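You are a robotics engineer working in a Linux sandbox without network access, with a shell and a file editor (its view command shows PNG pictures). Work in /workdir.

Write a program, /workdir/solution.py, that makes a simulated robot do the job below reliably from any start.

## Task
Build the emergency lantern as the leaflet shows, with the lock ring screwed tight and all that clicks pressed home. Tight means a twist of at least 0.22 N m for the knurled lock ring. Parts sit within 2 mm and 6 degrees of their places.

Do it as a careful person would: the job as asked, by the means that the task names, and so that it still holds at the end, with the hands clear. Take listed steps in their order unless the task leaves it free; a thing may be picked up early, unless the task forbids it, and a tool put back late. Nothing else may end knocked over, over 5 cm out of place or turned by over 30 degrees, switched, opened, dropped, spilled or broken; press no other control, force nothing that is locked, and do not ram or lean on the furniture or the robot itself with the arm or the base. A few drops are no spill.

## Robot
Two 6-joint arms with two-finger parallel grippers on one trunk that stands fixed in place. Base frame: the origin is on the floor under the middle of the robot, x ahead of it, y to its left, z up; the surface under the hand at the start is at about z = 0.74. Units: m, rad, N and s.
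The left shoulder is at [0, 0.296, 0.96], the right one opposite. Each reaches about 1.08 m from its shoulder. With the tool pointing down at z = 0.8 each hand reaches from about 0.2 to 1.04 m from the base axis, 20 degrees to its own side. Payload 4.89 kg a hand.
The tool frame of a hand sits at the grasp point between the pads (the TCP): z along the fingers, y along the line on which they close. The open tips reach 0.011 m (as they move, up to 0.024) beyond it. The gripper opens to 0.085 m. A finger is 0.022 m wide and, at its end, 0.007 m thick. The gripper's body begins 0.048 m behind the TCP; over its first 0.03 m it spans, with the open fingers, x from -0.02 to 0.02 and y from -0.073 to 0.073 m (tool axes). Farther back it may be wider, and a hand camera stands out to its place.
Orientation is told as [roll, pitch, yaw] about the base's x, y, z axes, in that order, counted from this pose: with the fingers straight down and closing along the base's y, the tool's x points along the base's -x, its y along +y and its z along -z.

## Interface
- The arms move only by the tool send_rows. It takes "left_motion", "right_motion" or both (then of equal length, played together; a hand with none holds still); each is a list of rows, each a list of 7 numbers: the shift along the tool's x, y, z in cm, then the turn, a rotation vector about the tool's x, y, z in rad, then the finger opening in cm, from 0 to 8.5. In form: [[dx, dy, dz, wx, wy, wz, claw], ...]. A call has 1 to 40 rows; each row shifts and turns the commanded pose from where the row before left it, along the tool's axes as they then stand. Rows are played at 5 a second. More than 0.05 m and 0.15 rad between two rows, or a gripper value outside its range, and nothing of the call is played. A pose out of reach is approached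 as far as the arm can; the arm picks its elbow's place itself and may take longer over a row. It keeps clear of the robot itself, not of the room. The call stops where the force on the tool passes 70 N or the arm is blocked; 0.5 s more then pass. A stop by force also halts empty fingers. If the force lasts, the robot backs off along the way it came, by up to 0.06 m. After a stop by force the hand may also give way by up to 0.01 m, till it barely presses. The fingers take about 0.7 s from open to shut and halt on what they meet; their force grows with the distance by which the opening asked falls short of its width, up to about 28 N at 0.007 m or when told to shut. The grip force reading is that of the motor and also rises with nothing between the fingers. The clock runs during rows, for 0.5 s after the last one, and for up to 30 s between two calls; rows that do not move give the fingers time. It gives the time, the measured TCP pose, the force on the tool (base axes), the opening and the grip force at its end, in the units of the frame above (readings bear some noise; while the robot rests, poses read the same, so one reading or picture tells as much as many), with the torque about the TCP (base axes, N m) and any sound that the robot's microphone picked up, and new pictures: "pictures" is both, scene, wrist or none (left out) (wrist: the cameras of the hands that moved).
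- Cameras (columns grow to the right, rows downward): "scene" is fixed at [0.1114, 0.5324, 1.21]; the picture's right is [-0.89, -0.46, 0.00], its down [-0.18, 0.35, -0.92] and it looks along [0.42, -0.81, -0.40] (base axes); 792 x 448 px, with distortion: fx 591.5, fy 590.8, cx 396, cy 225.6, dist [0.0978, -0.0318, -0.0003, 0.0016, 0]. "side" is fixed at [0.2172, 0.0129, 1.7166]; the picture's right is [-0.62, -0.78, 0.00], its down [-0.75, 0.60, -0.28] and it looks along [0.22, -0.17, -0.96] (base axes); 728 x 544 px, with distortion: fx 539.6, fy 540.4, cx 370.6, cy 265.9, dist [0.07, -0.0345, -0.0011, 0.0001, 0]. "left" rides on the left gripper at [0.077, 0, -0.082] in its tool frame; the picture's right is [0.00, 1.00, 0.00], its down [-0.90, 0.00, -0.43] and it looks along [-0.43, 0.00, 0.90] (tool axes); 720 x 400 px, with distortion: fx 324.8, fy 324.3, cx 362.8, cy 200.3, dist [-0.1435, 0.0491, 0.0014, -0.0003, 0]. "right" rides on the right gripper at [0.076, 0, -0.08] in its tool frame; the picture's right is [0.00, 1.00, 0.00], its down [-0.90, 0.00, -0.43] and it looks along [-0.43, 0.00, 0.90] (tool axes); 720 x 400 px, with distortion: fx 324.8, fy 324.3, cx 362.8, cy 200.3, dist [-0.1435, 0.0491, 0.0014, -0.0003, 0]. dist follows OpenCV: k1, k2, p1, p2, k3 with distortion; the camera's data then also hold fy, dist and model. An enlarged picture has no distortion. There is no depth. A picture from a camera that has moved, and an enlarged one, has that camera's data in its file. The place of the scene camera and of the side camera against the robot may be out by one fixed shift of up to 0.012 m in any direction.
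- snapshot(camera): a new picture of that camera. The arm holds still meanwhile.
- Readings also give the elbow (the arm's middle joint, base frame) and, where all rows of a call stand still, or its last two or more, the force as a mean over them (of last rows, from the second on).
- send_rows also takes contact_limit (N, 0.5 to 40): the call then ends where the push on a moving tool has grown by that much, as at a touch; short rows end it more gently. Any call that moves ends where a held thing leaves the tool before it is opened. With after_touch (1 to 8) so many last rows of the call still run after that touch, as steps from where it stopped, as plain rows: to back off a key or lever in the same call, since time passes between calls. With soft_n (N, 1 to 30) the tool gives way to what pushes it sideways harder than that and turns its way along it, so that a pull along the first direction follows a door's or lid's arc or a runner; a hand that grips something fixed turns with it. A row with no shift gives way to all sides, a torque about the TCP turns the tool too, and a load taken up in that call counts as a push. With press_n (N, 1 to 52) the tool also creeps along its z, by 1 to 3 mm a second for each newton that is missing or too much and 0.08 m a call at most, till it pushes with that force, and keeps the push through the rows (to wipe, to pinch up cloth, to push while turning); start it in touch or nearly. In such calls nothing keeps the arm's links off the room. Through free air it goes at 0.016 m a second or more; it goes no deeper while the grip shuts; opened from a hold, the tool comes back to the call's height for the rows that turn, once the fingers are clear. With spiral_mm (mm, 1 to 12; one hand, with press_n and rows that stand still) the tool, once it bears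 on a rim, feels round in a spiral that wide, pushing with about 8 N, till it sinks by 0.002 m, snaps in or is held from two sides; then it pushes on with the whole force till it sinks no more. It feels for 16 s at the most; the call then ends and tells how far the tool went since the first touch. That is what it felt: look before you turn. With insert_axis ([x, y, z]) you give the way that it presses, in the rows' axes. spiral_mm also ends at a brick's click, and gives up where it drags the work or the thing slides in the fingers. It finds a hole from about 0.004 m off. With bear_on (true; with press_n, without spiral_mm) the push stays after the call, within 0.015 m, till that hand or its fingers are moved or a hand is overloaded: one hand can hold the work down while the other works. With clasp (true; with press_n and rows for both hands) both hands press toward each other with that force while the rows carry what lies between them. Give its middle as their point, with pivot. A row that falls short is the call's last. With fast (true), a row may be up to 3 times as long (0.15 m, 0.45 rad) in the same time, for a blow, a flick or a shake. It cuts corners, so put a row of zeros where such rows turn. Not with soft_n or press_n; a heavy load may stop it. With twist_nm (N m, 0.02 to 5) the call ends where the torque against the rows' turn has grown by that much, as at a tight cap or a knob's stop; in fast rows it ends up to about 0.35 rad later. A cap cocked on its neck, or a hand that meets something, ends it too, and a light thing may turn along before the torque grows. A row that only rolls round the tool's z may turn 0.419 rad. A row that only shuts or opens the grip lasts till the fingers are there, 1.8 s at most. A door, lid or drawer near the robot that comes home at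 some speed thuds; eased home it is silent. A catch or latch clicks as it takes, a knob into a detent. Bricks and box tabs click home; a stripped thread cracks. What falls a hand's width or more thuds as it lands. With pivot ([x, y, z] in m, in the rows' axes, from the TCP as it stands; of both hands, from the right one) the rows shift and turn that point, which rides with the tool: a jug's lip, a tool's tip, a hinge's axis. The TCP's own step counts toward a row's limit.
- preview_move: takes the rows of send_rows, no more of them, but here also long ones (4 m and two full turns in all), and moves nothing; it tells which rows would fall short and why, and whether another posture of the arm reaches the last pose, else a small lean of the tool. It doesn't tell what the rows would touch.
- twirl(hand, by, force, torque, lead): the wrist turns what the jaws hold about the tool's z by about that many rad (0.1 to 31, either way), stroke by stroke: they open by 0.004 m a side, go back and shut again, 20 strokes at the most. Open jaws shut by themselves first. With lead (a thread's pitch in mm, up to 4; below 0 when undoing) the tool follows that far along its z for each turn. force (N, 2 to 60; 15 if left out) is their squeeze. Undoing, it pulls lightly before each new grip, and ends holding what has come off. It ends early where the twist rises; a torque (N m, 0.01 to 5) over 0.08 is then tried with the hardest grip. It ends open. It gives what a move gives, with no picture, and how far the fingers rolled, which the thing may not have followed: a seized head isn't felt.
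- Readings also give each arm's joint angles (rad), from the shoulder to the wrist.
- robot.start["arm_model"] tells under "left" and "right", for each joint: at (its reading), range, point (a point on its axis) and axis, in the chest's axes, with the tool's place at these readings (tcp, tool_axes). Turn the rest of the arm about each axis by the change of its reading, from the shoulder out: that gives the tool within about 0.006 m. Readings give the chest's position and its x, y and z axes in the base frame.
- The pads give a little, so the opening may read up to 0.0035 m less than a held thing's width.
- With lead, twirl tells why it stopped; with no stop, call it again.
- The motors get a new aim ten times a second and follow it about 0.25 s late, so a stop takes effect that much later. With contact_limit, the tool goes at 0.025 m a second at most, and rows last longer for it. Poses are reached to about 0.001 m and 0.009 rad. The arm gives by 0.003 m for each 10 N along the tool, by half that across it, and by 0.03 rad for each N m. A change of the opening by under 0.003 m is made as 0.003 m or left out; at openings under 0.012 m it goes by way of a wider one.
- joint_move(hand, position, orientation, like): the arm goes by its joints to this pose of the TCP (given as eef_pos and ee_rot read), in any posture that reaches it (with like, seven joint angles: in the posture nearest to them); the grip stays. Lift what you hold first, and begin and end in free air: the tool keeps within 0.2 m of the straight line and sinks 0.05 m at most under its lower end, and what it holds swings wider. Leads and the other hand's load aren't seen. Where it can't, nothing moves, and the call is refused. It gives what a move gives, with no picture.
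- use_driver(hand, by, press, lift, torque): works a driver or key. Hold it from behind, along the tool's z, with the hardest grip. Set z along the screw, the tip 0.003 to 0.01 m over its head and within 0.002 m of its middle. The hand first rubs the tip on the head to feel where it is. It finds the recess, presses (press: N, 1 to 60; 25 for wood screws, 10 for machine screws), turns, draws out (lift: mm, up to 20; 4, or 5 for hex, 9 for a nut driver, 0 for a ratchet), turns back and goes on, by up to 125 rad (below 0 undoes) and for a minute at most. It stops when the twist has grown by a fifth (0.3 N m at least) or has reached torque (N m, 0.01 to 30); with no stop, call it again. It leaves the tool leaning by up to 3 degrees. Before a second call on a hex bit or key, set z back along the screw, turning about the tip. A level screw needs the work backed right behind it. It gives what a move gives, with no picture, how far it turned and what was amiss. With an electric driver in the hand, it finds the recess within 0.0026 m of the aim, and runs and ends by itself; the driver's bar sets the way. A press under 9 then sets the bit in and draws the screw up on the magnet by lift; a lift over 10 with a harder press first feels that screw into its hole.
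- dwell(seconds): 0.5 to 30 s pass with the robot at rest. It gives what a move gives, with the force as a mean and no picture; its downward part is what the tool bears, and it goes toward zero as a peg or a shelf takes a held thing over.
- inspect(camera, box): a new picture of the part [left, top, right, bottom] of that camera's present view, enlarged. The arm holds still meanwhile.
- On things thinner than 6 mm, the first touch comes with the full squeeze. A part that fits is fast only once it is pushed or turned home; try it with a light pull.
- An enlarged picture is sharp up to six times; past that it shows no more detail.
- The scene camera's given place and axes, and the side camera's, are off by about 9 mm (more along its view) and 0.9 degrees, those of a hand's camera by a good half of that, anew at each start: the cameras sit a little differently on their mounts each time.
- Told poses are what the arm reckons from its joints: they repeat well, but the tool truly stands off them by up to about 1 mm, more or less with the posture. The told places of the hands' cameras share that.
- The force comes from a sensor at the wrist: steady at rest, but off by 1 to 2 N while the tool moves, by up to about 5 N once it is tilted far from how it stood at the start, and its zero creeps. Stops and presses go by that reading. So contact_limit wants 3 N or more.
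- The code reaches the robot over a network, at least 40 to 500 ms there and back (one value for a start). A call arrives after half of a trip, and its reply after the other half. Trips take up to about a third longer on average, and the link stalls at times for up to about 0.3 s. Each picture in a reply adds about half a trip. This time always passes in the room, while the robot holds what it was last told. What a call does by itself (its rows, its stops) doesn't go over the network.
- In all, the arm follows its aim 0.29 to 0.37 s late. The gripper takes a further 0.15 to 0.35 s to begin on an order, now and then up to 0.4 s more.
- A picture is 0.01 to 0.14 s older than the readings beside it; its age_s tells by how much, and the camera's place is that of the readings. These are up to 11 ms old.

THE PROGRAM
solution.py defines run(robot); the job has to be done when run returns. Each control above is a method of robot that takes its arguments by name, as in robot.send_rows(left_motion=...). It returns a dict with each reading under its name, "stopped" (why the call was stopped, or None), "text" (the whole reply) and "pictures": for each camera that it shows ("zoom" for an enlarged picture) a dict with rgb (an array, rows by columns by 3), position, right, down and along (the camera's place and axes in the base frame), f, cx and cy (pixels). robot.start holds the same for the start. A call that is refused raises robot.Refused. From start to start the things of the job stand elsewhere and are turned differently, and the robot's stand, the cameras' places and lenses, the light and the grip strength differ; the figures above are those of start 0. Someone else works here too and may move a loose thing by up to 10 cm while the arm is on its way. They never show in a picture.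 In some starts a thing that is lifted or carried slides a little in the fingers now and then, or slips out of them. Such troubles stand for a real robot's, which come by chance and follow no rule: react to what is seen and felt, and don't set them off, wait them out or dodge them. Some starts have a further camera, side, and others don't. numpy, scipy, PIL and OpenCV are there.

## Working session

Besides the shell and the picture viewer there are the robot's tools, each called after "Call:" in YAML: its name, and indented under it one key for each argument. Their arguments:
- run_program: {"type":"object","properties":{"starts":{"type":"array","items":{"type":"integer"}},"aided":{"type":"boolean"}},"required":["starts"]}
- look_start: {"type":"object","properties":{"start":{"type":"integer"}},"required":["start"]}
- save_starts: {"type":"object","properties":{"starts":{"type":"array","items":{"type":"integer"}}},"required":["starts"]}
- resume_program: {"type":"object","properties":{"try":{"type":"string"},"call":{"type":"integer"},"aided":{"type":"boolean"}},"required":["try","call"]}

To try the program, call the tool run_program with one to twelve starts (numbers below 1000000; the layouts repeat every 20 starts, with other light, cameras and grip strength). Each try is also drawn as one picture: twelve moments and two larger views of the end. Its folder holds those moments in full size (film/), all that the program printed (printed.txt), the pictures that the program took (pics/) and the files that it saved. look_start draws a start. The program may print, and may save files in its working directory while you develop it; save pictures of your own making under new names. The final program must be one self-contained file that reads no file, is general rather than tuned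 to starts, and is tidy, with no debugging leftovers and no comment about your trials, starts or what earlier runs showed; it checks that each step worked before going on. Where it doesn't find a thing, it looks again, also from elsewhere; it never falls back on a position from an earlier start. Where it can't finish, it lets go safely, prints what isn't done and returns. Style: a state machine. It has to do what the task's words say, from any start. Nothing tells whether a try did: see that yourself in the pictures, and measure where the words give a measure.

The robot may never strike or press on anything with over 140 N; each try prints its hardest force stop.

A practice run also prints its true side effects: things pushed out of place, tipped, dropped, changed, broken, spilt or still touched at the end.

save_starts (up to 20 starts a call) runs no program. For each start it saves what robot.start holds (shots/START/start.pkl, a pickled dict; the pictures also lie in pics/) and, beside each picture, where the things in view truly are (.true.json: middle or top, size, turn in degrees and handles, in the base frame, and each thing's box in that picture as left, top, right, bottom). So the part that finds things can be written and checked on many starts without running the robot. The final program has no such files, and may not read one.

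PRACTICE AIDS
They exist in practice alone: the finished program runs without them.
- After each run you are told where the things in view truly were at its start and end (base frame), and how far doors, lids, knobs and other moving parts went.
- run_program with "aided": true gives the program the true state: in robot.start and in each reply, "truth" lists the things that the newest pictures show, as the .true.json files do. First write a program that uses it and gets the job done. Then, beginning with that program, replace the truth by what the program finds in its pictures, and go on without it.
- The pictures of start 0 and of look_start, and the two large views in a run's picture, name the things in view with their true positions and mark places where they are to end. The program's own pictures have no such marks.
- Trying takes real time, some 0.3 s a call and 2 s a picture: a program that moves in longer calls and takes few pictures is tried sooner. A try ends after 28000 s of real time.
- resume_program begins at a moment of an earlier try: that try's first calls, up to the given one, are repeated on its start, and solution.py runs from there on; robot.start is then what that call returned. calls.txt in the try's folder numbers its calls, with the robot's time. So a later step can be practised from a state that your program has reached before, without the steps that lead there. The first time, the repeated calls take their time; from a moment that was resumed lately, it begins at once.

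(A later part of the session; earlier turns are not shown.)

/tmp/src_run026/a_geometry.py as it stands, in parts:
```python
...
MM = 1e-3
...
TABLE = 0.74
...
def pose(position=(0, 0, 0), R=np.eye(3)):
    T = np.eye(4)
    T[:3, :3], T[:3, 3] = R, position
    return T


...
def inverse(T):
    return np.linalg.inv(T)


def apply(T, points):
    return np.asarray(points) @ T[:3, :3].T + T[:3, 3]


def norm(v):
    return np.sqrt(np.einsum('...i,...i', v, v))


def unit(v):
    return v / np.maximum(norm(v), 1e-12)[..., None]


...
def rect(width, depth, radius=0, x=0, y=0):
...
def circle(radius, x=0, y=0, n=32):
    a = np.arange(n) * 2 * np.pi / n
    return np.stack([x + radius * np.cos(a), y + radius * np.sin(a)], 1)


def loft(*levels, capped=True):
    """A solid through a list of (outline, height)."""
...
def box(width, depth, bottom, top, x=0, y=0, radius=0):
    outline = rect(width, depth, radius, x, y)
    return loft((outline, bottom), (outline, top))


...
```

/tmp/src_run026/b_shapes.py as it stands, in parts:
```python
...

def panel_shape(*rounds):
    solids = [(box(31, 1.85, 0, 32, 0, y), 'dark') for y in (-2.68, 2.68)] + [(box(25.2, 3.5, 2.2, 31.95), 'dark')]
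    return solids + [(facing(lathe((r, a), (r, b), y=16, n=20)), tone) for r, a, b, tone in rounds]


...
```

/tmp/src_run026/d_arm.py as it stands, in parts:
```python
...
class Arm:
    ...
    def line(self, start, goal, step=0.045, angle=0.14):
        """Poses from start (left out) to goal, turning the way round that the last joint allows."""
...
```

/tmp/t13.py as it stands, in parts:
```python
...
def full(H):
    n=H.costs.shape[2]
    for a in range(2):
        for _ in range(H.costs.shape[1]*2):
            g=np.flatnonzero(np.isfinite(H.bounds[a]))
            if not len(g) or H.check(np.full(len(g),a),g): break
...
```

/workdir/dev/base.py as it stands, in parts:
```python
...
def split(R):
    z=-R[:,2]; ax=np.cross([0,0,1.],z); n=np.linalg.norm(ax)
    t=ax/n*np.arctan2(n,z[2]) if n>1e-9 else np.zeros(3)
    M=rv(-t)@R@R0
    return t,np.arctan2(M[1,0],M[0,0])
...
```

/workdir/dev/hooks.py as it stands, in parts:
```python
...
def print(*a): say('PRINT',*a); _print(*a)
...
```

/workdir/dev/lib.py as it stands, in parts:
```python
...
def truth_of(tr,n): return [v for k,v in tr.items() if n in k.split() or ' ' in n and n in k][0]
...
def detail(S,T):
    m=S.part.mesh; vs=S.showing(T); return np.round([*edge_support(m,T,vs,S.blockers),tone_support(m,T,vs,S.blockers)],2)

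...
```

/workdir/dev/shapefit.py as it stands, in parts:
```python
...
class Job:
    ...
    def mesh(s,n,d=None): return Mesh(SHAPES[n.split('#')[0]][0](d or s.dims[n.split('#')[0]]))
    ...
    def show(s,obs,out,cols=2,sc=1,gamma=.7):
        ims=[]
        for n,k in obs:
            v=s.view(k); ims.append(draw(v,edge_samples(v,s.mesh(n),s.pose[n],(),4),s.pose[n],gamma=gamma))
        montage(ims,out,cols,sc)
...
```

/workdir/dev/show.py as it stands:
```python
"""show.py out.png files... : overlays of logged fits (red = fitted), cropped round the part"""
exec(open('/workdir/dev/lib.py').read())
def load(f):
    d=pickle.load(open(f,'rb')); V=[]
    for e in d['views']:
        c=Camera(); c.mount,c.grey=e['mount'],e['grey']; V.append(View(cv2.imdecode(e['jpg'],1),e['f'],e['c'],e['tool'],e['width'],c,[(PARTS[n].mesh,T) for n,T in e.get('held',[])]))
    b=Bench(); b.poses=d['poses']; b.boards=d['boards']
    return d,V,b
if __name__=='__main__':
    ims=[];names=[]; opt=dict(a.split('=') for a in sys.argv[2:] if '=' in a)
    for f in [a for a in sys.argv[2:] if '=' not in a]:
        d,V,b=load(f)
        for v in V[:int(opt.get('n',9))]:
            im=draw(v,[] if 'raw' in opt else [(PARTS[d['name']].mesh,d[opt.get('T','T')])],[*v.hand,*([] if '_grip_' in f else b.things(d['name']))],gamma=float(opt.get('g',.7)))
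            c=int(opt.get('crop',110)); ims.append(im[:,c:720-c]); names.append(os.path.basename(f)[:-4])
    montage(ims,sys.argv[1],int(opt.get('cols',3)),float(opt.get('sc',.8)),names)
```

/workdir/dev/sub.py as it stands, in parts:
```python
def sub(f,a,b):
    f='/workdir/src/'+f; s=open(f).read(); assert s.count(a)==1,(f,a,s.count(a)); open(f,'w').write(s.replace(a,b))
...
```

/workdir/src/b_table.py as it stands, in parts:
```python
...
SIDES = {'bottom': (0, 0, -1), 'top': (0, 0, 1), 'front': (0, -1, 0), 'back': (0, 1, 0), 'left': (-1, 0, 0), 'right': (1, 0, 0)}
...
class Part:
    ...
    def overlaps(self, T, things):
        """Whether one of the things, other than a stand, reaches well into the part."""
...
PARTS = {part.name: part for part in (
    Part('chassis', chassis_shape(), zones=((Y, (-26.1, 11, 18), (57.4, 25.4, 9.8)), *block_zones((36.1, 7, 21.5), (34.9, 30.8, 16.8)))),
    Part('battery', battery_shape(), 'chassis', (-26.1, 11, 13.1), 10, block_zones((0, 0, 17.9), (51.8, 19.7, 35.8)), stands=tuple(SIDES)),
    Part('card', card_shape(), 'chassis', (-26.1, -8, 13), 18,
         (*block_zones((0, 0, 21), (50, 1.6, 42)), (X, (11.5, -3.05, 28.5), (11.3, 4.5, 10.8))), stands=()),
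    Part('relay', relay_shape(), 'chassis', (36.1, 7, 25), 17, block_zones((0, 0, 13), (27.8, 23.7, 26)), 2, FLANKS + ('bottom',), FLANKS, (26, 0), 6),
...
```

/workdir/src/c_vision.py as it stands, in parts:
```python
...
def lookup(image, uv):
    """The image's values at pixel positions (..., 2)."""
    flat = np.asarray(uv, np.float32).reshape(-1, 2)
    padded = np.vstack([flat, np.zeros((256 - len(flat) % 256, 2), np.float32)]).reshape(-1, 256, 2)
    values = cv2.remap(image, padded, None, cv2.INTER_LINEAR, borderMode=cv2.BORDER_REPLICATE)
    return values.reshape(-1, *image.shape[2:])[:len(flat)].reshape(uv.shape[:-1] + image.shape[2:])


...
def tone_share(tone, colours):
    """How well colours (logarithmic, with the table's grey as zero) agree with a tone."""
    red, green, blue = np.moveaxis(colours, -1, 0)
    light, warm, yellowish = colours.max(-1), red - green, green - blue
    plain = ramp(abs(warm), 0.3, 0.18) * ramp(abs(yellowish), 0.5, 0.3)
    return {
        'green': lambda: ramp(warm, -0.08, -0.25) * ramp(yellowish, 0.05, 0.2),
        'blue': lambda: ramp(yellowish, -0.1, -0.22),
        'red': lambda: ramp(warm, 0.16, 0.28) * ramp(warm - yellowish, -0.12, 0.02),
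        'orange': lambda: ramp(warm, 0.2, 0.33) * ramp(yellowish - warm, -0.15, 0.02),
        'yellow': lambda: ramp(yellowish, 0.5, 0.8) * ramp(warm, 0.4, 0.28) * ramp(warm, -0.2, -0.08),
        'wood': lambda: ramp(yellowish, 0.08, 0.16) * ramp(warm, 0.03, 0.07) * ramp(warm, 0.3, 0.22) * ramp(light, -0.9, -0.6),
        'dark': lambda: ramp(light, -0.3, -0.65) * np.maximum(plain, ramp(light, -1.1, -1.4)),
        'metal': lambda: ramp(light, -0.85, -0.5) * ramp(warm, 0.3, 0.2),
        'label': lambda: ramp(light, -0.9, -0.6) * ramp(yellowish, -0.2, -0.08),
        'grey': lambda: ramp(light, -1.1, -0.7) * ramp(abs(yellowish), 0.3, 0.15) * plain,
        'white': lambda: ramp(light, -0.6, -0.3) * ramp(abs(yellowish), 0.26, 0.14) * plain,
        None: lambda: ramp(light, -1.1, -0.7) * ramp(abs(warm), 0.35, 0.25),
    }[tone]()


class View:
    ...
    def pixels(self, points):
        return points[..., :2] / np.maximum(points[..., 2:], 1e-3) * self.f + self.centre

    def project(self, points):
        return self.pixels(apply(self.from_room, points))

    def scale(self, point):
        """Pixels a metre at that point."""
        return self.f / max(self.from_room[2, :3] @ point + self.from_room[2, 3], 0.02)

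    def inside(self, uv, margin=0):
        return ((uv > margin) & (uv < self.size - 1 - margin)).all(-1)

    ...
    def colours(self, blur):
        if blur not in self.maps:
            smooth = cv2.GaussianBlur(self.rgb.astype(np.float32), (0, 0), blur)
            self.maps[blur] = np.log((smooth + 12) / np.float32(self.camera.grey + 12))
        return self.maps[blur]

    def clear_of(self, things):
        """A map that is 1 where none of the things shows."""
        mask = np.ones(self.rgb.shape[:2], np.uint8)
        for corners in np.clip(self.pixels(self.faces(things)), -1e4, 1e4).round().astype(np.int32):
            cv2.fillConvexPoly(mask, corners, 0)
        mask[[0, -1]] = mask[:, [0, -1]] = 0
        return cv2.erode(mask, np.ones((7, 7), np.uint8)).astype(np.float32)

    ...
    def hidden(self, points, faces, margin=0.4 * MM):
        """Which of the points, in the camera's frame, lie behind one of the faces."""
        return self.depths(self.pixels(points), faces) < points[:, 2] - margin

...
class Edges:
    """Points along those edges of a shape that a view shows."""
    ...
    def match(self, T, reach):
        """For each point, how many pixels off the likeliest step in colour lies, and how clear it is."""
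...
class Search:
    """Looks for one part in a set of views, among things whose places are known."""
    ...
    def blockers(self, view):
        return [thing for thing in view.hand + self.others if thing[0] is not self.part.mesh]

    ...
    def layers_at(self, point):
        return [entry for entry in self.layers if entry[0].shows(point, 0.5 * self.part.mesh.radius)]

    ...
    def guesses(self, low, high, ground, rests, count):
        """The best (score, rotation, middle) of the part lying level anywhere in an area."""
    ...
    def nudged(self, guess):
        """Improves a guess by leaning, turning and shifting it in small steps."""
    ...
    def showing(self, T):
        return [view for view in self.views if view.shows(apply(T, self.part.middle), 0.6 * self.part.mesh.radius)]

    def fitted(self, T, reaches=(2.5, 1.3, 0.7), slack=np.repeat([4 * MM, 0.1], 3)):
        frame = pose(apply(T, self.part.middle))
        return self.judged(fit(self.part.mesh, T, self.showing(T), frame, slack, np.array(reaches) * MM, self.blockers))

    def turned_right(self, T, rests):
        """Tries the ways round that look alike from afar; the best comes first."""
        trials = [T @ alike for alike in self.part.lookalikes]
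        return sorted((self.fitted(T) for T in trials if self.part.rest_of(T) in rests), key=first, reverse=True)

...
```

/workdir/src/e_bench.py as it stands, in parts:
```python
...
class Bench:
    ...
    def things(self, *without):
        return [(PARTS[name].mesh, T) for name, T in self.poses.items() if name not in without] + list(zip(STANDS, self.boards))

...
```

View /tmp/a.png

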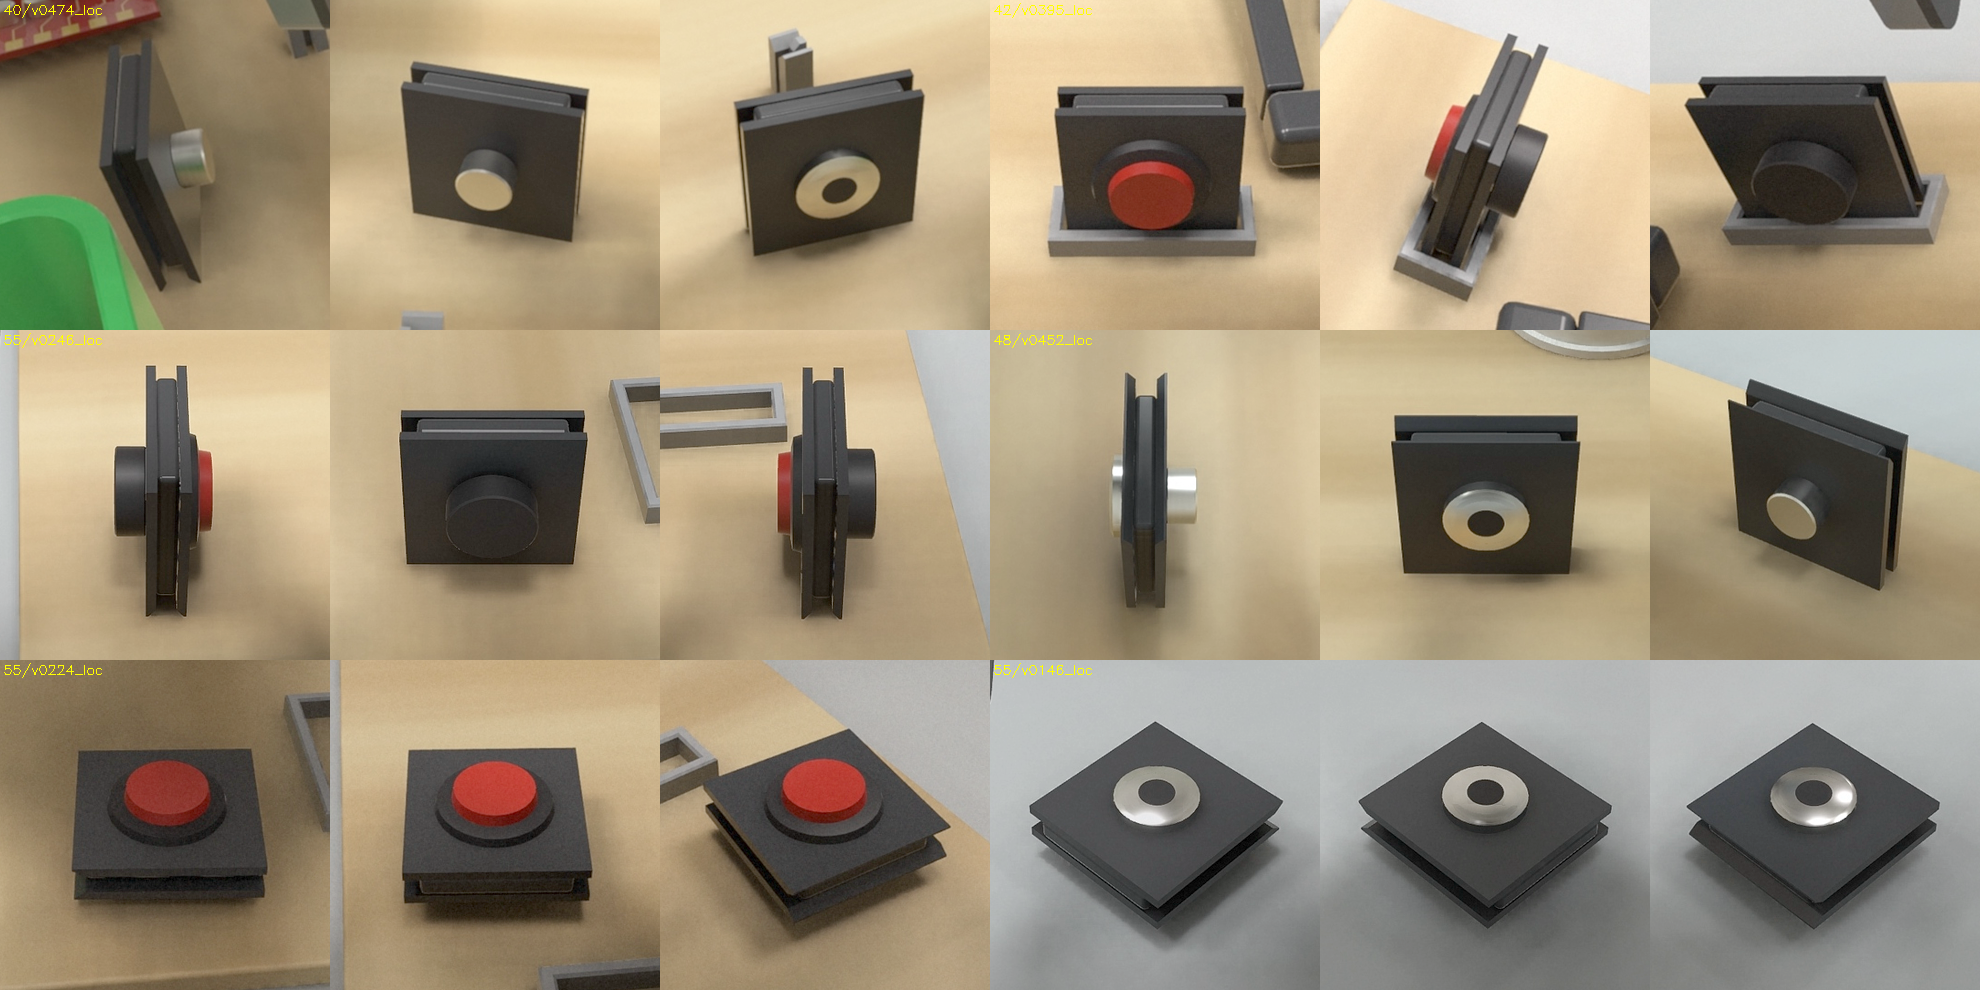

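```bash
cd /workdir; cp -r src /tmp/src_run027; python3 - <<'E'
exec(open('/workdir/dev/sub.py').read())
sub('src/b_shapes.py' if False else 'src/a_geometry.py' if False else 'src/b_shapes.py',"""    solids = [(box(31, 1.85, 0, 32, 0, y), 'dark') for y in (-2.68, 2.68)] + [(box(25.2, 3.5, 2.2, 31.95), 'dark')]
""","""    plates = [(rect(31, 0.1, 0, 0, 3.55 * side), rect(31, 1.85, 0, 0, 2.68 * side)) for side in (-1, 1)]
    solids = [(loft((edge, 0), (full, 1.8), (full, 32)), 'dark') for edge, full in plates] + [(box(25.2, 3.5, 2, 31.95), 'dark')]
""")
E
cat dev/sub.py; cat > /tmp/t41.py <<'E'
"""lookalike discrimination on logged locates"""
exec(open('/workdir/dev/show.py').read().split("if __name__")[0])
def agrees(part,T,t,lim=14):
    tilt=np.degrees(np.arccos(np.clip(T[2,2],-1,1))); yaw=np.degrees(np.arctan2(T[1,0],T[0,0]))
    per={1:360,2:180}.get(part.ways)
    return abs(tilt-t['tilt'])<lim and (per is None or abs(T[2,0])>.8 or abs((yaw-t['yaw']+per/2)%per-per/2)<lim)
def found_of(S,T,tol=.35*MM):
    out=np.zeros((2,2))
    for view in S.showing(T):
        e=Edges(view,S.part.mesh,T,S.blockers(view),most=1000)
        if len(e.points):
            sc=view.scale(apply(T,S.part.middle)); px=max(tol*sc,1.3); off,cl=e.match(T,1.5*px); f=cl*np.exp(-.5*(off/px)**2)
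            out+=np.array([[f[c].sum(),c.sum()] for c in(e.outline,~e.outline)])*e.spacing/sc/MM
    return out
if __name__=='__main__':
  res=[]
  for name in sys.argv[1:]:
    for f in sorted(glob.glob(f'/workdir/runs/027_start*/v*_locate_{name}.pkl')):
        d,V,b=load(f); part=PARTS[name]; t=truth_of(d['truth'],name); S=Search(part,V,b.things(name)); T=d['T']
        if norm(apply(T,part.mesh.middle)-t['centre'])>.003: continue
        rows=[]
        for A in part.lookalikes:
            s,U=S.fitted(T@A,(1.3,.7,.4)); rows.append((agrees(part,U,t),s,found_of(S,U),U))
        res.append((f,t,rows))
  pickle.dump(res,open(f'/tmp/alike_{sys.argv[1]}.pkl','wb'))
E
python3 /tmp/t41.py jack rocker; cat > /tmp/t42.py <<'E'
import pickle,numpy as np,sys
res=pickle.load(open(f'/tmp/alike_{sys.argv[1]}.pkl','rb'))
def ev(fn):
    m=[]
    for f,t,rows in res:
        g=[fn(r) for r in rows if r[0]]; b=[fn(r) for r in rows if not r[0]]
        if g and b: m.append(max(g)-max(b))
    m=np.array(m); return f'{(m<0).sum()}/{len(m)} sorted {np.round(np.sort(m)[:12]/np.median(m),2)} med {np.median(m):.3f}'
print('score',ev(lambda r:r[1]))
for a in(.5,.7):
  for b in(.2,.3,.4): print(a,b,ev(lambda r:r[2][0,0]-a*r[2][0,1]+r[2][1,0]-b*r[2][1,1]))
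E
python3 /tmp/t42.py jack
```

```text
def sub(f,a,b):
    f='/workdir/src/'+f; s=open(f).read(); assert s.count(a)==1,(f,a,s.count(a)); open(f,'w').write(s.replace(a,b))
def between(f,a,b,new):
    """replaces from a up to (not including) b"""
    f='/workdir/src/'+f; s=open(f).read(); assert s.count(a)==1,(f,a,s.count(a)); i=s.index(a); j=s.index(b,i+1) if b else len(s); open(f,'w').write(s[:i]+new+s[j:])
score 8/58 sorted [-1.18 -1.03 -0.75 -0.7  -0.56 -0.36 -0.23 -0.06  0.01  0.07  0.13  0.14] med 0.042
0.5 0.2 2/58 sorted [-0.34 -0.2   0.05  0.07  0.09  0.11  0.11  0.13  0.2   0.27  0.29  0.34] med 58.426
0.5 0.3 2/58 sorted [-0.23 -0.09  0.09  0.2   0.2   0.2   0.22  0.24  0.29  0.34  0.35  0.4 ] med 52.178
0.5 0.4 1/58 sorted [-0.1   0.05  0.13  0.29  0.31  0.32  0.35  0.36  0.36  0.4   0.52  0.52] med 45.875
0.7 0.2 2/58 sorted [-0.3  -0.2   0.06  0.07  0.1   0.1   0.1   0.12  0.19  0.23  0.31  0.34] med 58.432
0.7 0.3 2/58 sorted [-0.2  -0.09  0.09  0.2   0.2   0.21  0.21  0.24  0.24  0.32  0.35  0.42] med 52.496
0.7 0.4 1/58 sorted [-0.06  0.05  0.13  0.26  0.29  0.32  0.35  0.36  0.36  0.39  0.49  0.52] med 46.165Traceback (most recent call last):
  File "<stdin>", line 2, in <module>
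  File "<string>", line 2, in sub
FileNotFoundError: [Errno 2] No such file or directory: '/workdir/src/src/b_shapes.py'
```

```bash
cd /workdir; python3 - <<'E'
exec(open('/workdir/dev/sub.py').read())
sub('b_shapes.py' if 'def panel_shape' in open('src/b_shapes.py').read() else 'a_geometry.py',"""    solids = [(box(31, 1.85, 0, 32, 0, y), 'dark') for y in (-2.68, 2.68)] + [(box(25.2, 3.5, 2.2, 31.95), 'dark')]
""","""    plates = [(rect(31, 0.1, 0, 0, 3.55 * side), rect(31, 1.85, 0, 0, 2.68 * side)) for side in (-1, 1)]
    solids = [(loft((edge, 0), (full, 1.8), (full, 32)), 'dark') for edge, full in plates] + [(box(25.2, 3.5, 2, 31.95), 'dark')]
""")
E
(python3 /tmp/t41.py jack rocker; python3 /tmp/t42.py jack) & (python3 /tmp/t41.py battery knob ring reflector diode relay card fuse; python3 /tmp/t42.py battery > /tmp/o2); wait; cat /tmp/o2
```

```text
score 2/58 sorted [-0.42 -0.23  0.19  0.25  0.25  0.36  0.43  0.44  0.45  0.47  0.49  0.51] med 0.065
0.5 0.2 1/58 sorted [-0.02  0.16  0.16  0.24  0.26  0.28  0.52  0.54  0.6   0.61  0.69  0.69] med 76.937
0.5 0.3 1/58 sorted [-0.02  0.17  0.19  0.24  0.27  0.35  0.56  0.58  0.63  0.66  0.7   0.74] med 73.166
0.5 0.4 1/58 sorted [-0.02  0.17  0.19  0.2   0.29  0.43  0.48  0.62  0.63  0.68  0.68  0.7 ] med 74.187
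0.7 0.2 0/58 sorted [0.2  0.23 0.32 0.33 0.4  0.43 0.49 0.55 0.64 0.65 0.69 0.7 ] med 81.945
0.7 0.3 0/58 sorted [0.19 0.28 0.29 0.32 0.41 0.43 0.52 0.64 0.65 0.66 0.67 0.68] med 84.268
0.7 0.4 0/58 sorted [0.2  0.25 0.34 0.38 0.45 0.46 0.6  0.64 0.71 0.71 0.73 0.79] med 80.197
score 3/145 sorted [-0.01 -0.01 -0.01  0.01  0.01  0.01  0.14  0.19  0.29  0.38  0.41  0.47] med 0.212
0.5 0.2 3/145 sorted [-0.01 -0.01 -0.01  0.    0.    0.01  0.11  0.13  0.17  0.18  0.2   0.2 ] med 186.506
0.5 0.3 4/145 sorted [-0.01 -0.01 -0.01 -0.    0.    0.01  0.11  0.14  0.16  0.17  0.2   0.2 ] med 178.121
0.5 0.4 4/145 sorted [-0.01 -0.01 -0.   -0.    0.    0.01  0.04  0.12  0.15  0.16  0.17  0.19] med 165.760
0.7 0.2 4/145 sorted [-0.01 -0.01 -0.01 -0.    0.    0.01  0.11  0.13  0.18  0.19  0.19  0.21] med 184.722
0.7 0.3 4/145 sorted [-0.01 -0.01 -0.01 -0.    0.    0.01  0.11  0.14  0.17  0.19  0.19  0.21] med 172.596
0.7 0.4 3/145 sorted [-0.01 -0.01 -0.01  0.    0.    0.01  0.04  0.11  0.15  0.16  0.18  0.19] med 162.931
```

```bash
cd /workdir; cat > /tmp/t43.py <<'E'
"""why a search fails: stage by stage, round the true place"""
exec(open('/tmp/t41.py').read().split("if __name__")[0])
for a in sys.argv[1:]:
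    s,v=a.split('/'); f=sorted(glob.glob(f"/workdir/runs/027_start{s}/{v}*.pkl"))[0]
    d,V,b=load(f); part=PARTS[d['name']]; t=truth_of(d['truth'],part.name); c=np.array(t['centre']); S=Search(part,V,b.things(part.name))
    print('==',a,part.name,'tilt',t['tilt'],'yaw',t['yaw'],'views',len(S.layers_at(c)),'of',len(V), 'stale',[n for n,T in b.poses.items() if n!=part.name and norm(apply(T,PARTS[n].mesh.middle)-truth_of(d['truth'],n)['centre'])>.006])
    G=S.guesses(c[:2]-.14,c[:2]+.14,TABLE+.004,tuple(SIDES),10)
    print(' ranks',[(round(g[0],2),int(norm(g[2]-c)*1000)) for g in G])
    for g in [g for g in G if norm(g[2]-c)<.02][:3]:
        n=S.nudged(g); T=pose(n[2],n[1])@pose(-part.middle); s,U=S.fitted(T,(3,1.5)); s,U=S.turned_right(U,tuple(SIDES))[0]
        print(f'   nudged {n[0]:.2f} fitted {s:.2f}',detail(S,U),'err',((apply(U,part.mesh.middle)-c)*1000).round(),'tilt',round(np.degrees(np.arccos(U[2,2]))),'overlaps',part.overlaps(pose(g[2],g[1])@pose(-part.middle),S.others),part.overlaps(U,S.others))
E
python3 /tmp/t43.py 59/v0101_find_h 41/v0501_find_h 57/v0585_find_b 57/v0147_find_c 40/v0297_find_dome 58/v0306_find_f 59/v0641_find_ro 46/v0674_find_di 41/v0231_find_di 40/v0444_find_f 42/v0226_find_b 46/v0203_find_c 43/v0289_find_ro 50/v0459_find_ro 55/v0412_find_deck 2>&1 | sed 's/np.float64//g' | cut -c1-190
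```

```text
Traceback (most recent call last):
  File "/tmp/t43.py", line 2, in <module>
    exec(open('/tmp/t41.py').read().split("if __name__")[0])
    ~~~~^^^^^^^^^^^^^^^^^^^^^^^^^^^^^^^^^^^^^^^^^^^^^^^^^^^^
  File "<string>", line 2
    exec(open('/workdir/dev/show.py').read().split("
                                                   ^
SyntaxError: unterminated string literal (detected at line 2)
```

```bash
cd /workdir; python3 - <<'E'
s=open('/workdir/dev/show.py').read()
a=s[s.index('def load'):s.index("if __name__")]
t=open('/tmp/t41.py').read(); b=t[t.index('def agrees'):t.index('def found_of')]
open('/workdir/dev/lib.py','a').write('\n'+a+b)
E
sed -i "2s/.*/exec(open('\/workdir\/dev\/lib.py').read())/" /tmp/t43.py
python3 /tmp/t43.py 59/v0101_find_h 41/v0501_find_h 57/v0585_find_b 57/v0147_find_c 40/v0297_find_dome 58/v0306_find_f 59/v0641_find_ro 46/v0674_find_di 41/v0231_find_di 40/v0444_find_f 42/v0226_find_b 46/v0203_find_c 43/v0289_find_ro 50/v0459_find_ro 55/v0412_find_deck 2>&1 | sed 's/np.float64//g' | cut -c1-190
```

```text
== 59/v0101_find_h handle tilt 89 yaw -106.0 views 6 of 6 stale []
 ranks [((0.49), 19), ((0.48), 90), ((0.46), 9), ((0.44), 76), ((0.37), 78), ((0.36), 63), ((0.31), 84), ((0.3), 99), ((0.28), 96), ((0.26), 107)]
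   nudged 0.63 fitted 0.20 [0.44 0.23 2.06 0.78] err [ 11. -22.  -2.] tilt 92 overlaps True True
   nudged 0.77 fitted 0.65 [0.85 0.58 2.46 0.99] err [-0. -0. -0.] tilt 89 overlaps True True
== 41/v0501_find_h handle tilt 98 yaw 177.0 views 5 of 6 stale []
 ranks [((0.43), 10), ((0.4), 65), ((0.4), 55), ((0.37), 80), ((0.37), 29), ((0.37), 55), ((0.36), 95), ((0.32), 73), ((0.31), 85), ((0.3), 70)]
   nudged 0.60 fitted 0.43 [0.69 0.48 1.9  0.93] err [ 0.  1. -5.] tilt 99 overlaps True True
== 57/v0585_find_b battery tilt 90 yaw 130.0 views 4 of 6 stale []
 ranks [((0.59), 4), ((0.34), 14), ((0.33), 35), ((0.31), 11), ((0.3), 32), ((0.26), 24), ((0.25), 33), ((0.22), 32), ((0.19), 32), ((0.16), 32)]
   nudged 0.76 fitted 0.71 [0.73 0.85 0.66 0.99] err [-0. -1.  0.] tilt 89 overlaps False False
   nudged 0.45 fitted 0.24 [0.49 0.31 0.69 0.57] err [4. 4. 9.] tilt 5 overlaps False False
   nudged 0.35 fitted 0.23 [0.45 0.28 0.63 0.7 ] err [ -2. -13.   0.] tilt 92 overlaps False False
== 57/v0147_find_c card tilt 90 yaw -95.0 views 3 of 6 stale []
 ranks [((0.4), 7), ((0.31), 7), ((0.29), 7), ((0.27), 26), ((0.26), 28), ((0.26), 26), ((0.25), 31), ((0.2), 31), ((0.17), 23), ((0.16), 37)]
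   nudged 0.59 fitted 0.61 [0.83 0.81 0.74 0.78] err [-1. -1. -0.] tilt 90 overlaps False False
   nudged 0.38 fitted 0.28 [0.5  0.44 0.69 0.71] err [-4. -5.  0.] tilt 74 overlaps False False
   nudged 0.33 fitted 0.35 [0.45 0.9  0.81 0.69] err [-4. -0.  4.] tilt 84 overlaps False False
== 40/v0297_find_dome dome tilt 93 yaw 52.0 views 6 of 6 stale ['reflector']
 ranks [((0.58), 6), ((0.56), 6), ((0.42), 11), ((0.37), 102), ((0.35), 102), ((0.35), 46), ((0.33), 45), ((0.33), 63), ((0.33), 98), ((0.33), 47)]
   nudged 0.68 fitted 0.53 [0.73 0.37 0.99 0.97] err [-0.  1.  0.] tilt 88 overlaps True True
   nudged 0.69 fitted 0.53 [0.73 0.38 0.97 0.97] err [-0.  1.  0.] tilt 88 overlaps True True
   nudged 0.43 fitted 0.18 [0.2  0.26 1.01 0.89] err [-4. -7. 12.] tilt 85 overlaps True True
== 58/v0306_find_f fuse tilt 84 yaw 10.0 views 4 of 6 stale ['handle']
 ranks []
== 59/v0641_find_ro rocker tilt 91 yaw -169.0 views 3 of 6 stale []
 ranks [((0.54), 169), ((0.46), 192), ((0.4), 139), ((0.39), 190), ((0.34), 165), ((0.33), 5), ((0.33), 142), ((0.32), 5), ((0.31), 144), ((0.31), 91)]
   nudged 0.42 fitted 0.34 [0.68 0.8  0.65 0.43] err [0. 0. 0.] tilt 86 overlaps False False
   nudged 0.40 fitted 0.34 [0.73 0.8  0.55 0.43] err [0. 0. 0.] tilt 89 overlaps False False
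== 46/v0674_find_di diode tilt 90 yaw 6.0 views 5 of 6 stale []
 ranks [((0.51), 4), ((0.5), 6), ((0.46), 99), ((0.45), 96), ((0.45), 94), ((0.44), 9), ((0.4), 97), ((0.4), 122), ((0.39), 117), ((0.38), 128)]
   nudged 0.55 fitted 0.25 [0.41 0.37 0.56 0.6 ] err [-1.  3. -3.] tilt 3 overlaps False False
   nudged 0.53 fitted 0.36 [0.46 0.43 0.56 0.88] err [-2.  4.  2.] tilt 86 overlaps False False
   nudged 0.48 fitted 0.24 [0.27 0.39 0.6  0.8 ] err [-0.  8.  3.] tilt 93 overlaps False False
== 41/v0231_find_di diode tilt 90 yaw 136.0 views 3 of 6 stale []
 ranks [((0.54), 52), ((0.52), 45), ((0.52), 55), ((0.49), 59), ((0.44), 2), ((0.43), 6), ((0.41), 3), ((0.39), 30), ((0.37), 37), ((0.36), 31)]
   nudged 0.48 fitted 0.38 [0.6  0.6  0.33 0.66] err [-1.  1.  0.] tilt 90 overlaps False False
   nudged 0.43 fitted 0.21 [0.39 0.26 0.36 0.62] err [-2. -6. -0.] tilt 88 overlaps False False
   nudged 0.43 fitted 0.28 [0.44 0.33 0.33 0.74] err [-2. -3.  0.] tilt 95 overlaps False False
== 40/v0444_find_f fuse tilt 91 yaw 2.0 views 5 of 6 stale []
 ranks [((0.34), 3), ((0.33), 5), ((0.31), 3), ((0.22), 20), ((0.18), 20), ((0.14), 16), ((0.13), 22), ((0.13), 23), ((0.12), 31), ((0.11), 22)]
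   nudged 0.34 fitted 0.13 [0.5  0.19 0.29 0.31] err [ 6. -3. -1.] tilt 92 overlaps False False
   nudged 0.34 fitted 0.36 [0.81 0.76 0.47 0.4 ] err [ 1.  0. -1.] tilt 93 overlaps True False
   nudged 0.35 fitted 0.09 [0.48 0.03 0.38 0.32] err [ 3. -2.  2.] tilt 91 overlaps False False
== 42/v0226_find_b battery tilt 100 yaw 174.0 views 4 of 6 stale ['handle']
 ranks [((0.38), 2), ((0.29), 2), ((0.27), 16), ((0.19), 22), ((0.19), 21), ((0.18), 22), ((0.17), 20), ((0.15), 36), ((0.13), 33), ((0.11), 30)]
   nudged 0.44 fitted 0.36 [0.48 0.65 0.73 0.87] err [-3.  0. -0.] tilt 80 overlaps False False
   nudged 0.45 fitted 0.36 [0.49 0.64 0.73 0.87] err [-3.  0. -0.] tilt 80 overlaps False False
   nudged 0.35 fitted 0.16 [0.37 0.07 0.78 0.91] err [ 11. -10.  11.] tilt 13 overlaps False False
== 46/v0203_find_c card tilt 90 yaw -176.0 views 4 of 6 stale []
 ranks [((0.34), 1), ((0.22), 4), ((0.2), 3), ((0.19), 22), ((0.19), 23), ((0.17), 30), ((0.16), 21), ((0.16), 19), ((0.15), 32), ((0.15), 34)]
   nudged 0.39 fitted 0.29 [0.69 0.61 0.89 0.43] err [-1.  1. -3.] tilt 97 overlaps False False
   nudged 0.29 fitted 0.15 [0.49 0.38 0.93 0.34] err [ 3.  4. -4.] tilt 91 overlaps False False
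   nudged 0.44 fitted 0.27 [0.72 0.54 0.89 0.42] err [-1.  1. -4.] tilt 99 overlaps False False
== 43/v0289_find_ro rocker tilt 90 yaw -5.0 views 4 of 6 stale []
 ranks [((0.47), 5), ((0.44), 5), ((0.44), 6), ((0.33), 41), ((0.33), 85), ((0.32), 73), ((0.31), 84), ((0.31), 49), ((0.31), 49), ((0.3), 36)]
   nudged 0.61 fitted 0.28 [0.52 0.51 0.95 0.73] err [-2. -3. -4.] tilt 99 overlaps False False
   nudged 0.61 fitted 0.27 [0.64 0.31 0.98 0.72] err [-2. -3. -3.] tilt 101 overlaps False False
   nudged 0.56 fitted 0.30 [0.61 0.47 0.97 0.74] err [-1. -2. -4.] tilt 90 overlaps False False
== 50/v0459_find_ro rocker tilt 90 yaw 87.0 views 4 of 6 stale []
 ranks [((0.44), 69), ((0.42), 68), ((0.35), 21), ((0.32), 22), ((0.32), 20), ((0.29), 22), ((0.29), 65), ((0.29), 20), ((0.28), 17), ((0.28), 7)]
   nudged 0.38 fitted 0.18 [0.46 0.43 0.13 0.6 ] err [-16.  -7.   3.] tilt 12 overlaps False False
   nudged 0.28 fitted 0.13 [0.26 0.29 0.27 0.59] err [ 1. -7.  2.] tilt 3 overlaps False False
== 55/v0412_find_deck deck tilt 168 yaw -1.0 views 4 of 6 stale []
 ranks [((0.4), 13), ((0.37), 13), ((0.37), 17), ((0.3), 75), ((0.3), 46), ((0.3), 66), ((0.29), 63), ((0.29), 75), ((0.27), 62), ((0.25), 50)]
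   nudged 0.52 fitted 0.21 [0.45 0.33 1.03 0.95] err [-2. -4.  4.] tilt 175 overlaps True False
   nudged 0.52 fitted 0.11 [0.37 0.17 0.92 0.71] err [-2. -7.  5.] tilt 11 overlaps True True
   nudged 0.50 fitted 0.06 [0.34 0.2  1.31 0.74] err [-0. 16. 17.] tilt 85 overlaps False False
```

```bash
cd /workdir; cat > /tmp/t44.py <<'E'
exec(open('/workdir/dev/lib.py').read())
import matplotlib; matplotlib.use('Agg'); import matplotlib.pyplot as plt
fig,ax=plt.subplots(1,2,figsize=(16,8)); rng=np.random.default_rng(0)
for name,col in(('fuse','y'),('card','r'),('battery','b'),('knob','orange'),('deck','g'),('relay','k'),('rocker','k'),('dome','c'),('diode','m')):
    P=[];W=[]
    for f in sorted(glob.glob(f'/workdir/runs/027_start*/v*_find_{name}.pkl')+glob.glob(f'/workdir/runs/027_start*/v*_locate_{name}.pkl'))[:70]:
        d,V,b=load(f); T=d['T']; part=PARTS[name]; t=truth_of(d['truth'],name)
        if T is None or norm(apply(T,part.mesh.middle)-t['centre'])>.002: continue
        pts,faces=part.mesh.spots; own=np.array([x==part.tone for x in part.mesh.tones])[part.mesh.owner[faces]]
        for v in V:
            rel=v.from_room@T; seen=apply(rel,pts); sl=(unit(inverse(rel)[:3,3]-pts)*part.mesh.normals[faces]).sum(1); sh=own&(sl>.4)&v.inside(v.pixels(seen),3)
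            sh[sh]=~v.hidden(seen[sh],v.faces([(part.mesh,T),*v.hand,*b.things(name)]),.03*MM)
            if sh.sum()>10: P.append(np.median(lookup(v.colours(.7),v.pixels(seen[sh])),0))
            q=np.vstack([apply(B,np.column_stack([rng.uniform(-.1,.1,(6,2)),np.full(6,.006)])) for B in b.boards]); uv=v.project(q); k=v.inside(uv,3)&(lookup(v.clear_of([*v.hand,*b.things()]),uv)>.9)
            if name in('fuse','card'): W+=list(lookup(v.colours(.7),uv[k]))
    for Q,c,s in((W,'saddlebrown',3),(P,col,12)):
        if len(Q): Q=np.array(Q); ax[0].scatter(Q[:,0]-Q[:,1],Q[:,1]-Q[:,2],c=c,s=s); ax[1].scatter(Q.max(1),Q[:,1]-Q[:,2],c=c,s=s)
ax[0].set_xlabel('warm'); ax[0].set_ylabel('yellowish'); ax[1].set_xlabel('light'); [a.grid() for a in ax]; ax[0].set_xlim(-.8,1.2); plt.tight_layout(); plt.savefig('/tmp/a.png',dpi=90)
E
python3 /tmp/t44.py
```

```text
Traceback (most recent call last):
  File "/tmp/t44.py", line 2, in <module>
    import matplotlib; matplotlib.use('Agg'); import matplotlib.pyplot as plt
    ^^^^^^^^^^^^^^^^^
ModuleNotFoundError: No module named 'matplotlib'
```

View /tmp/a.png

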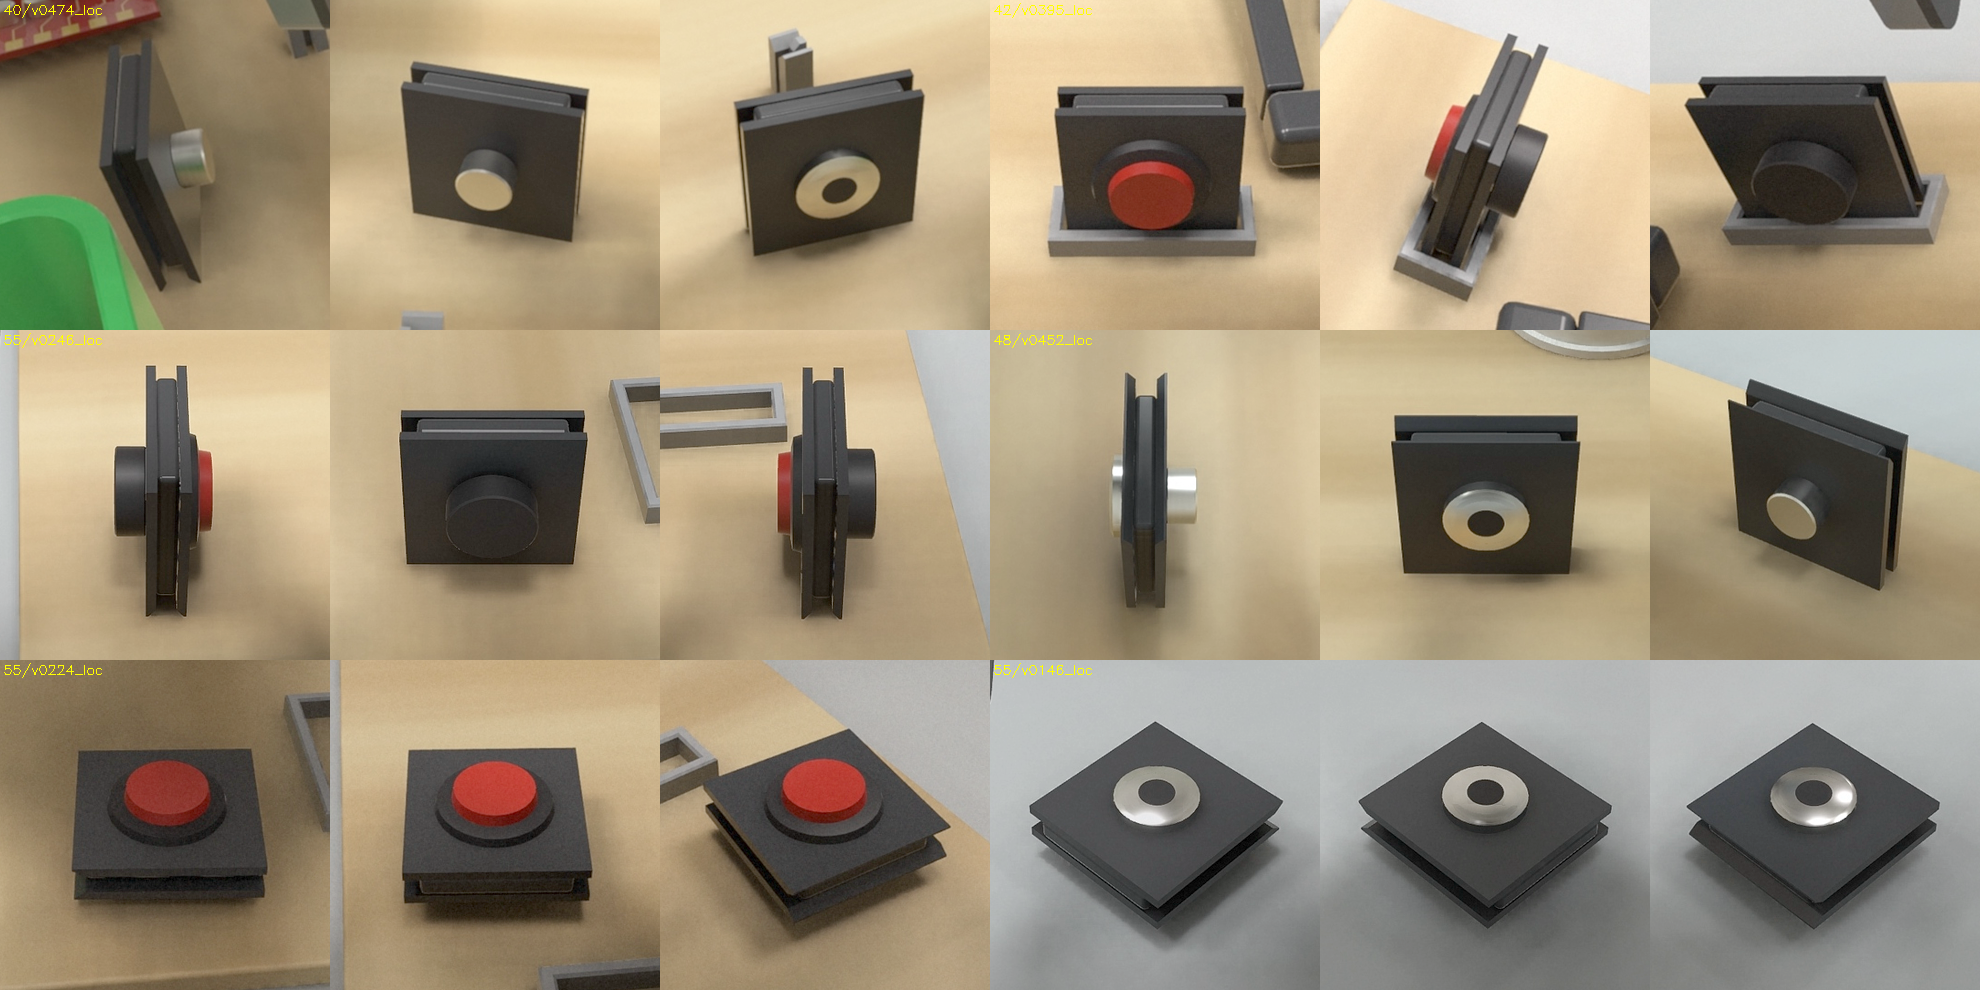

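```bash
cd /workdir; python3 - <<'E'
s=open('/tmp/t44.py').read()
s=s.replace("import matplotlib; matplotlib.use('Agg'); import matplotlib.pyplot as plt\n","").replace("fig,ax=plt.subplots(1,2,figsize=(16,8)); ","""M=np.full((760,1400,3),255,np.uint8)
def px(x,y,k): return int(k*700+(300+x*350 if k==0 else 520+x*250)),int(480-y*250)
for k in(0,1):
    for g in np.arange(-2,2.01,.2):
        if 0<px(g,0,k)[0]-k*700<690: cv2.line(M,px(g,-2,k),px(g,2,k),(220,220,220)); cv2.putText(M,f'{g:.1f}',(px(g,0,k)[0]-12,750),0,.35,0)
        cv2.line(M,(0,px(0,g,0)[1]),(1400,px(0,g,0)[1]),(220,220,220)); cv2.putText(M,f'{g:.1f}',(2,px(0,g,0)[1]),0,.35,0)
C={'y':(0,200,220),'r':(0,0,255),'b':(255,0,0),'orange':(0,120,255),'g':(0,160,0),'k':(0,0,0),'c':(255,255,0),'m':(255,0,255),'saddlebrown':(60,90,140)}
""")
i=s.index("        if len(Q):"); s=s[:i]+"""        for q in Q: cv2.circle(M,px(q[0]-q[1],q[1]-q[2],0),1+(s>5),C[c],-1); cv2.circle(M,px(q.max(),q[1]-q[2],1),1+(s>5),C[c],-1)
cv2.imwrite('/tmp/a.png',M)
"""
open('/tmp/t44.py','w').write(s)
E
python3 /tmp/t44.py
```

```text
(no output)
```

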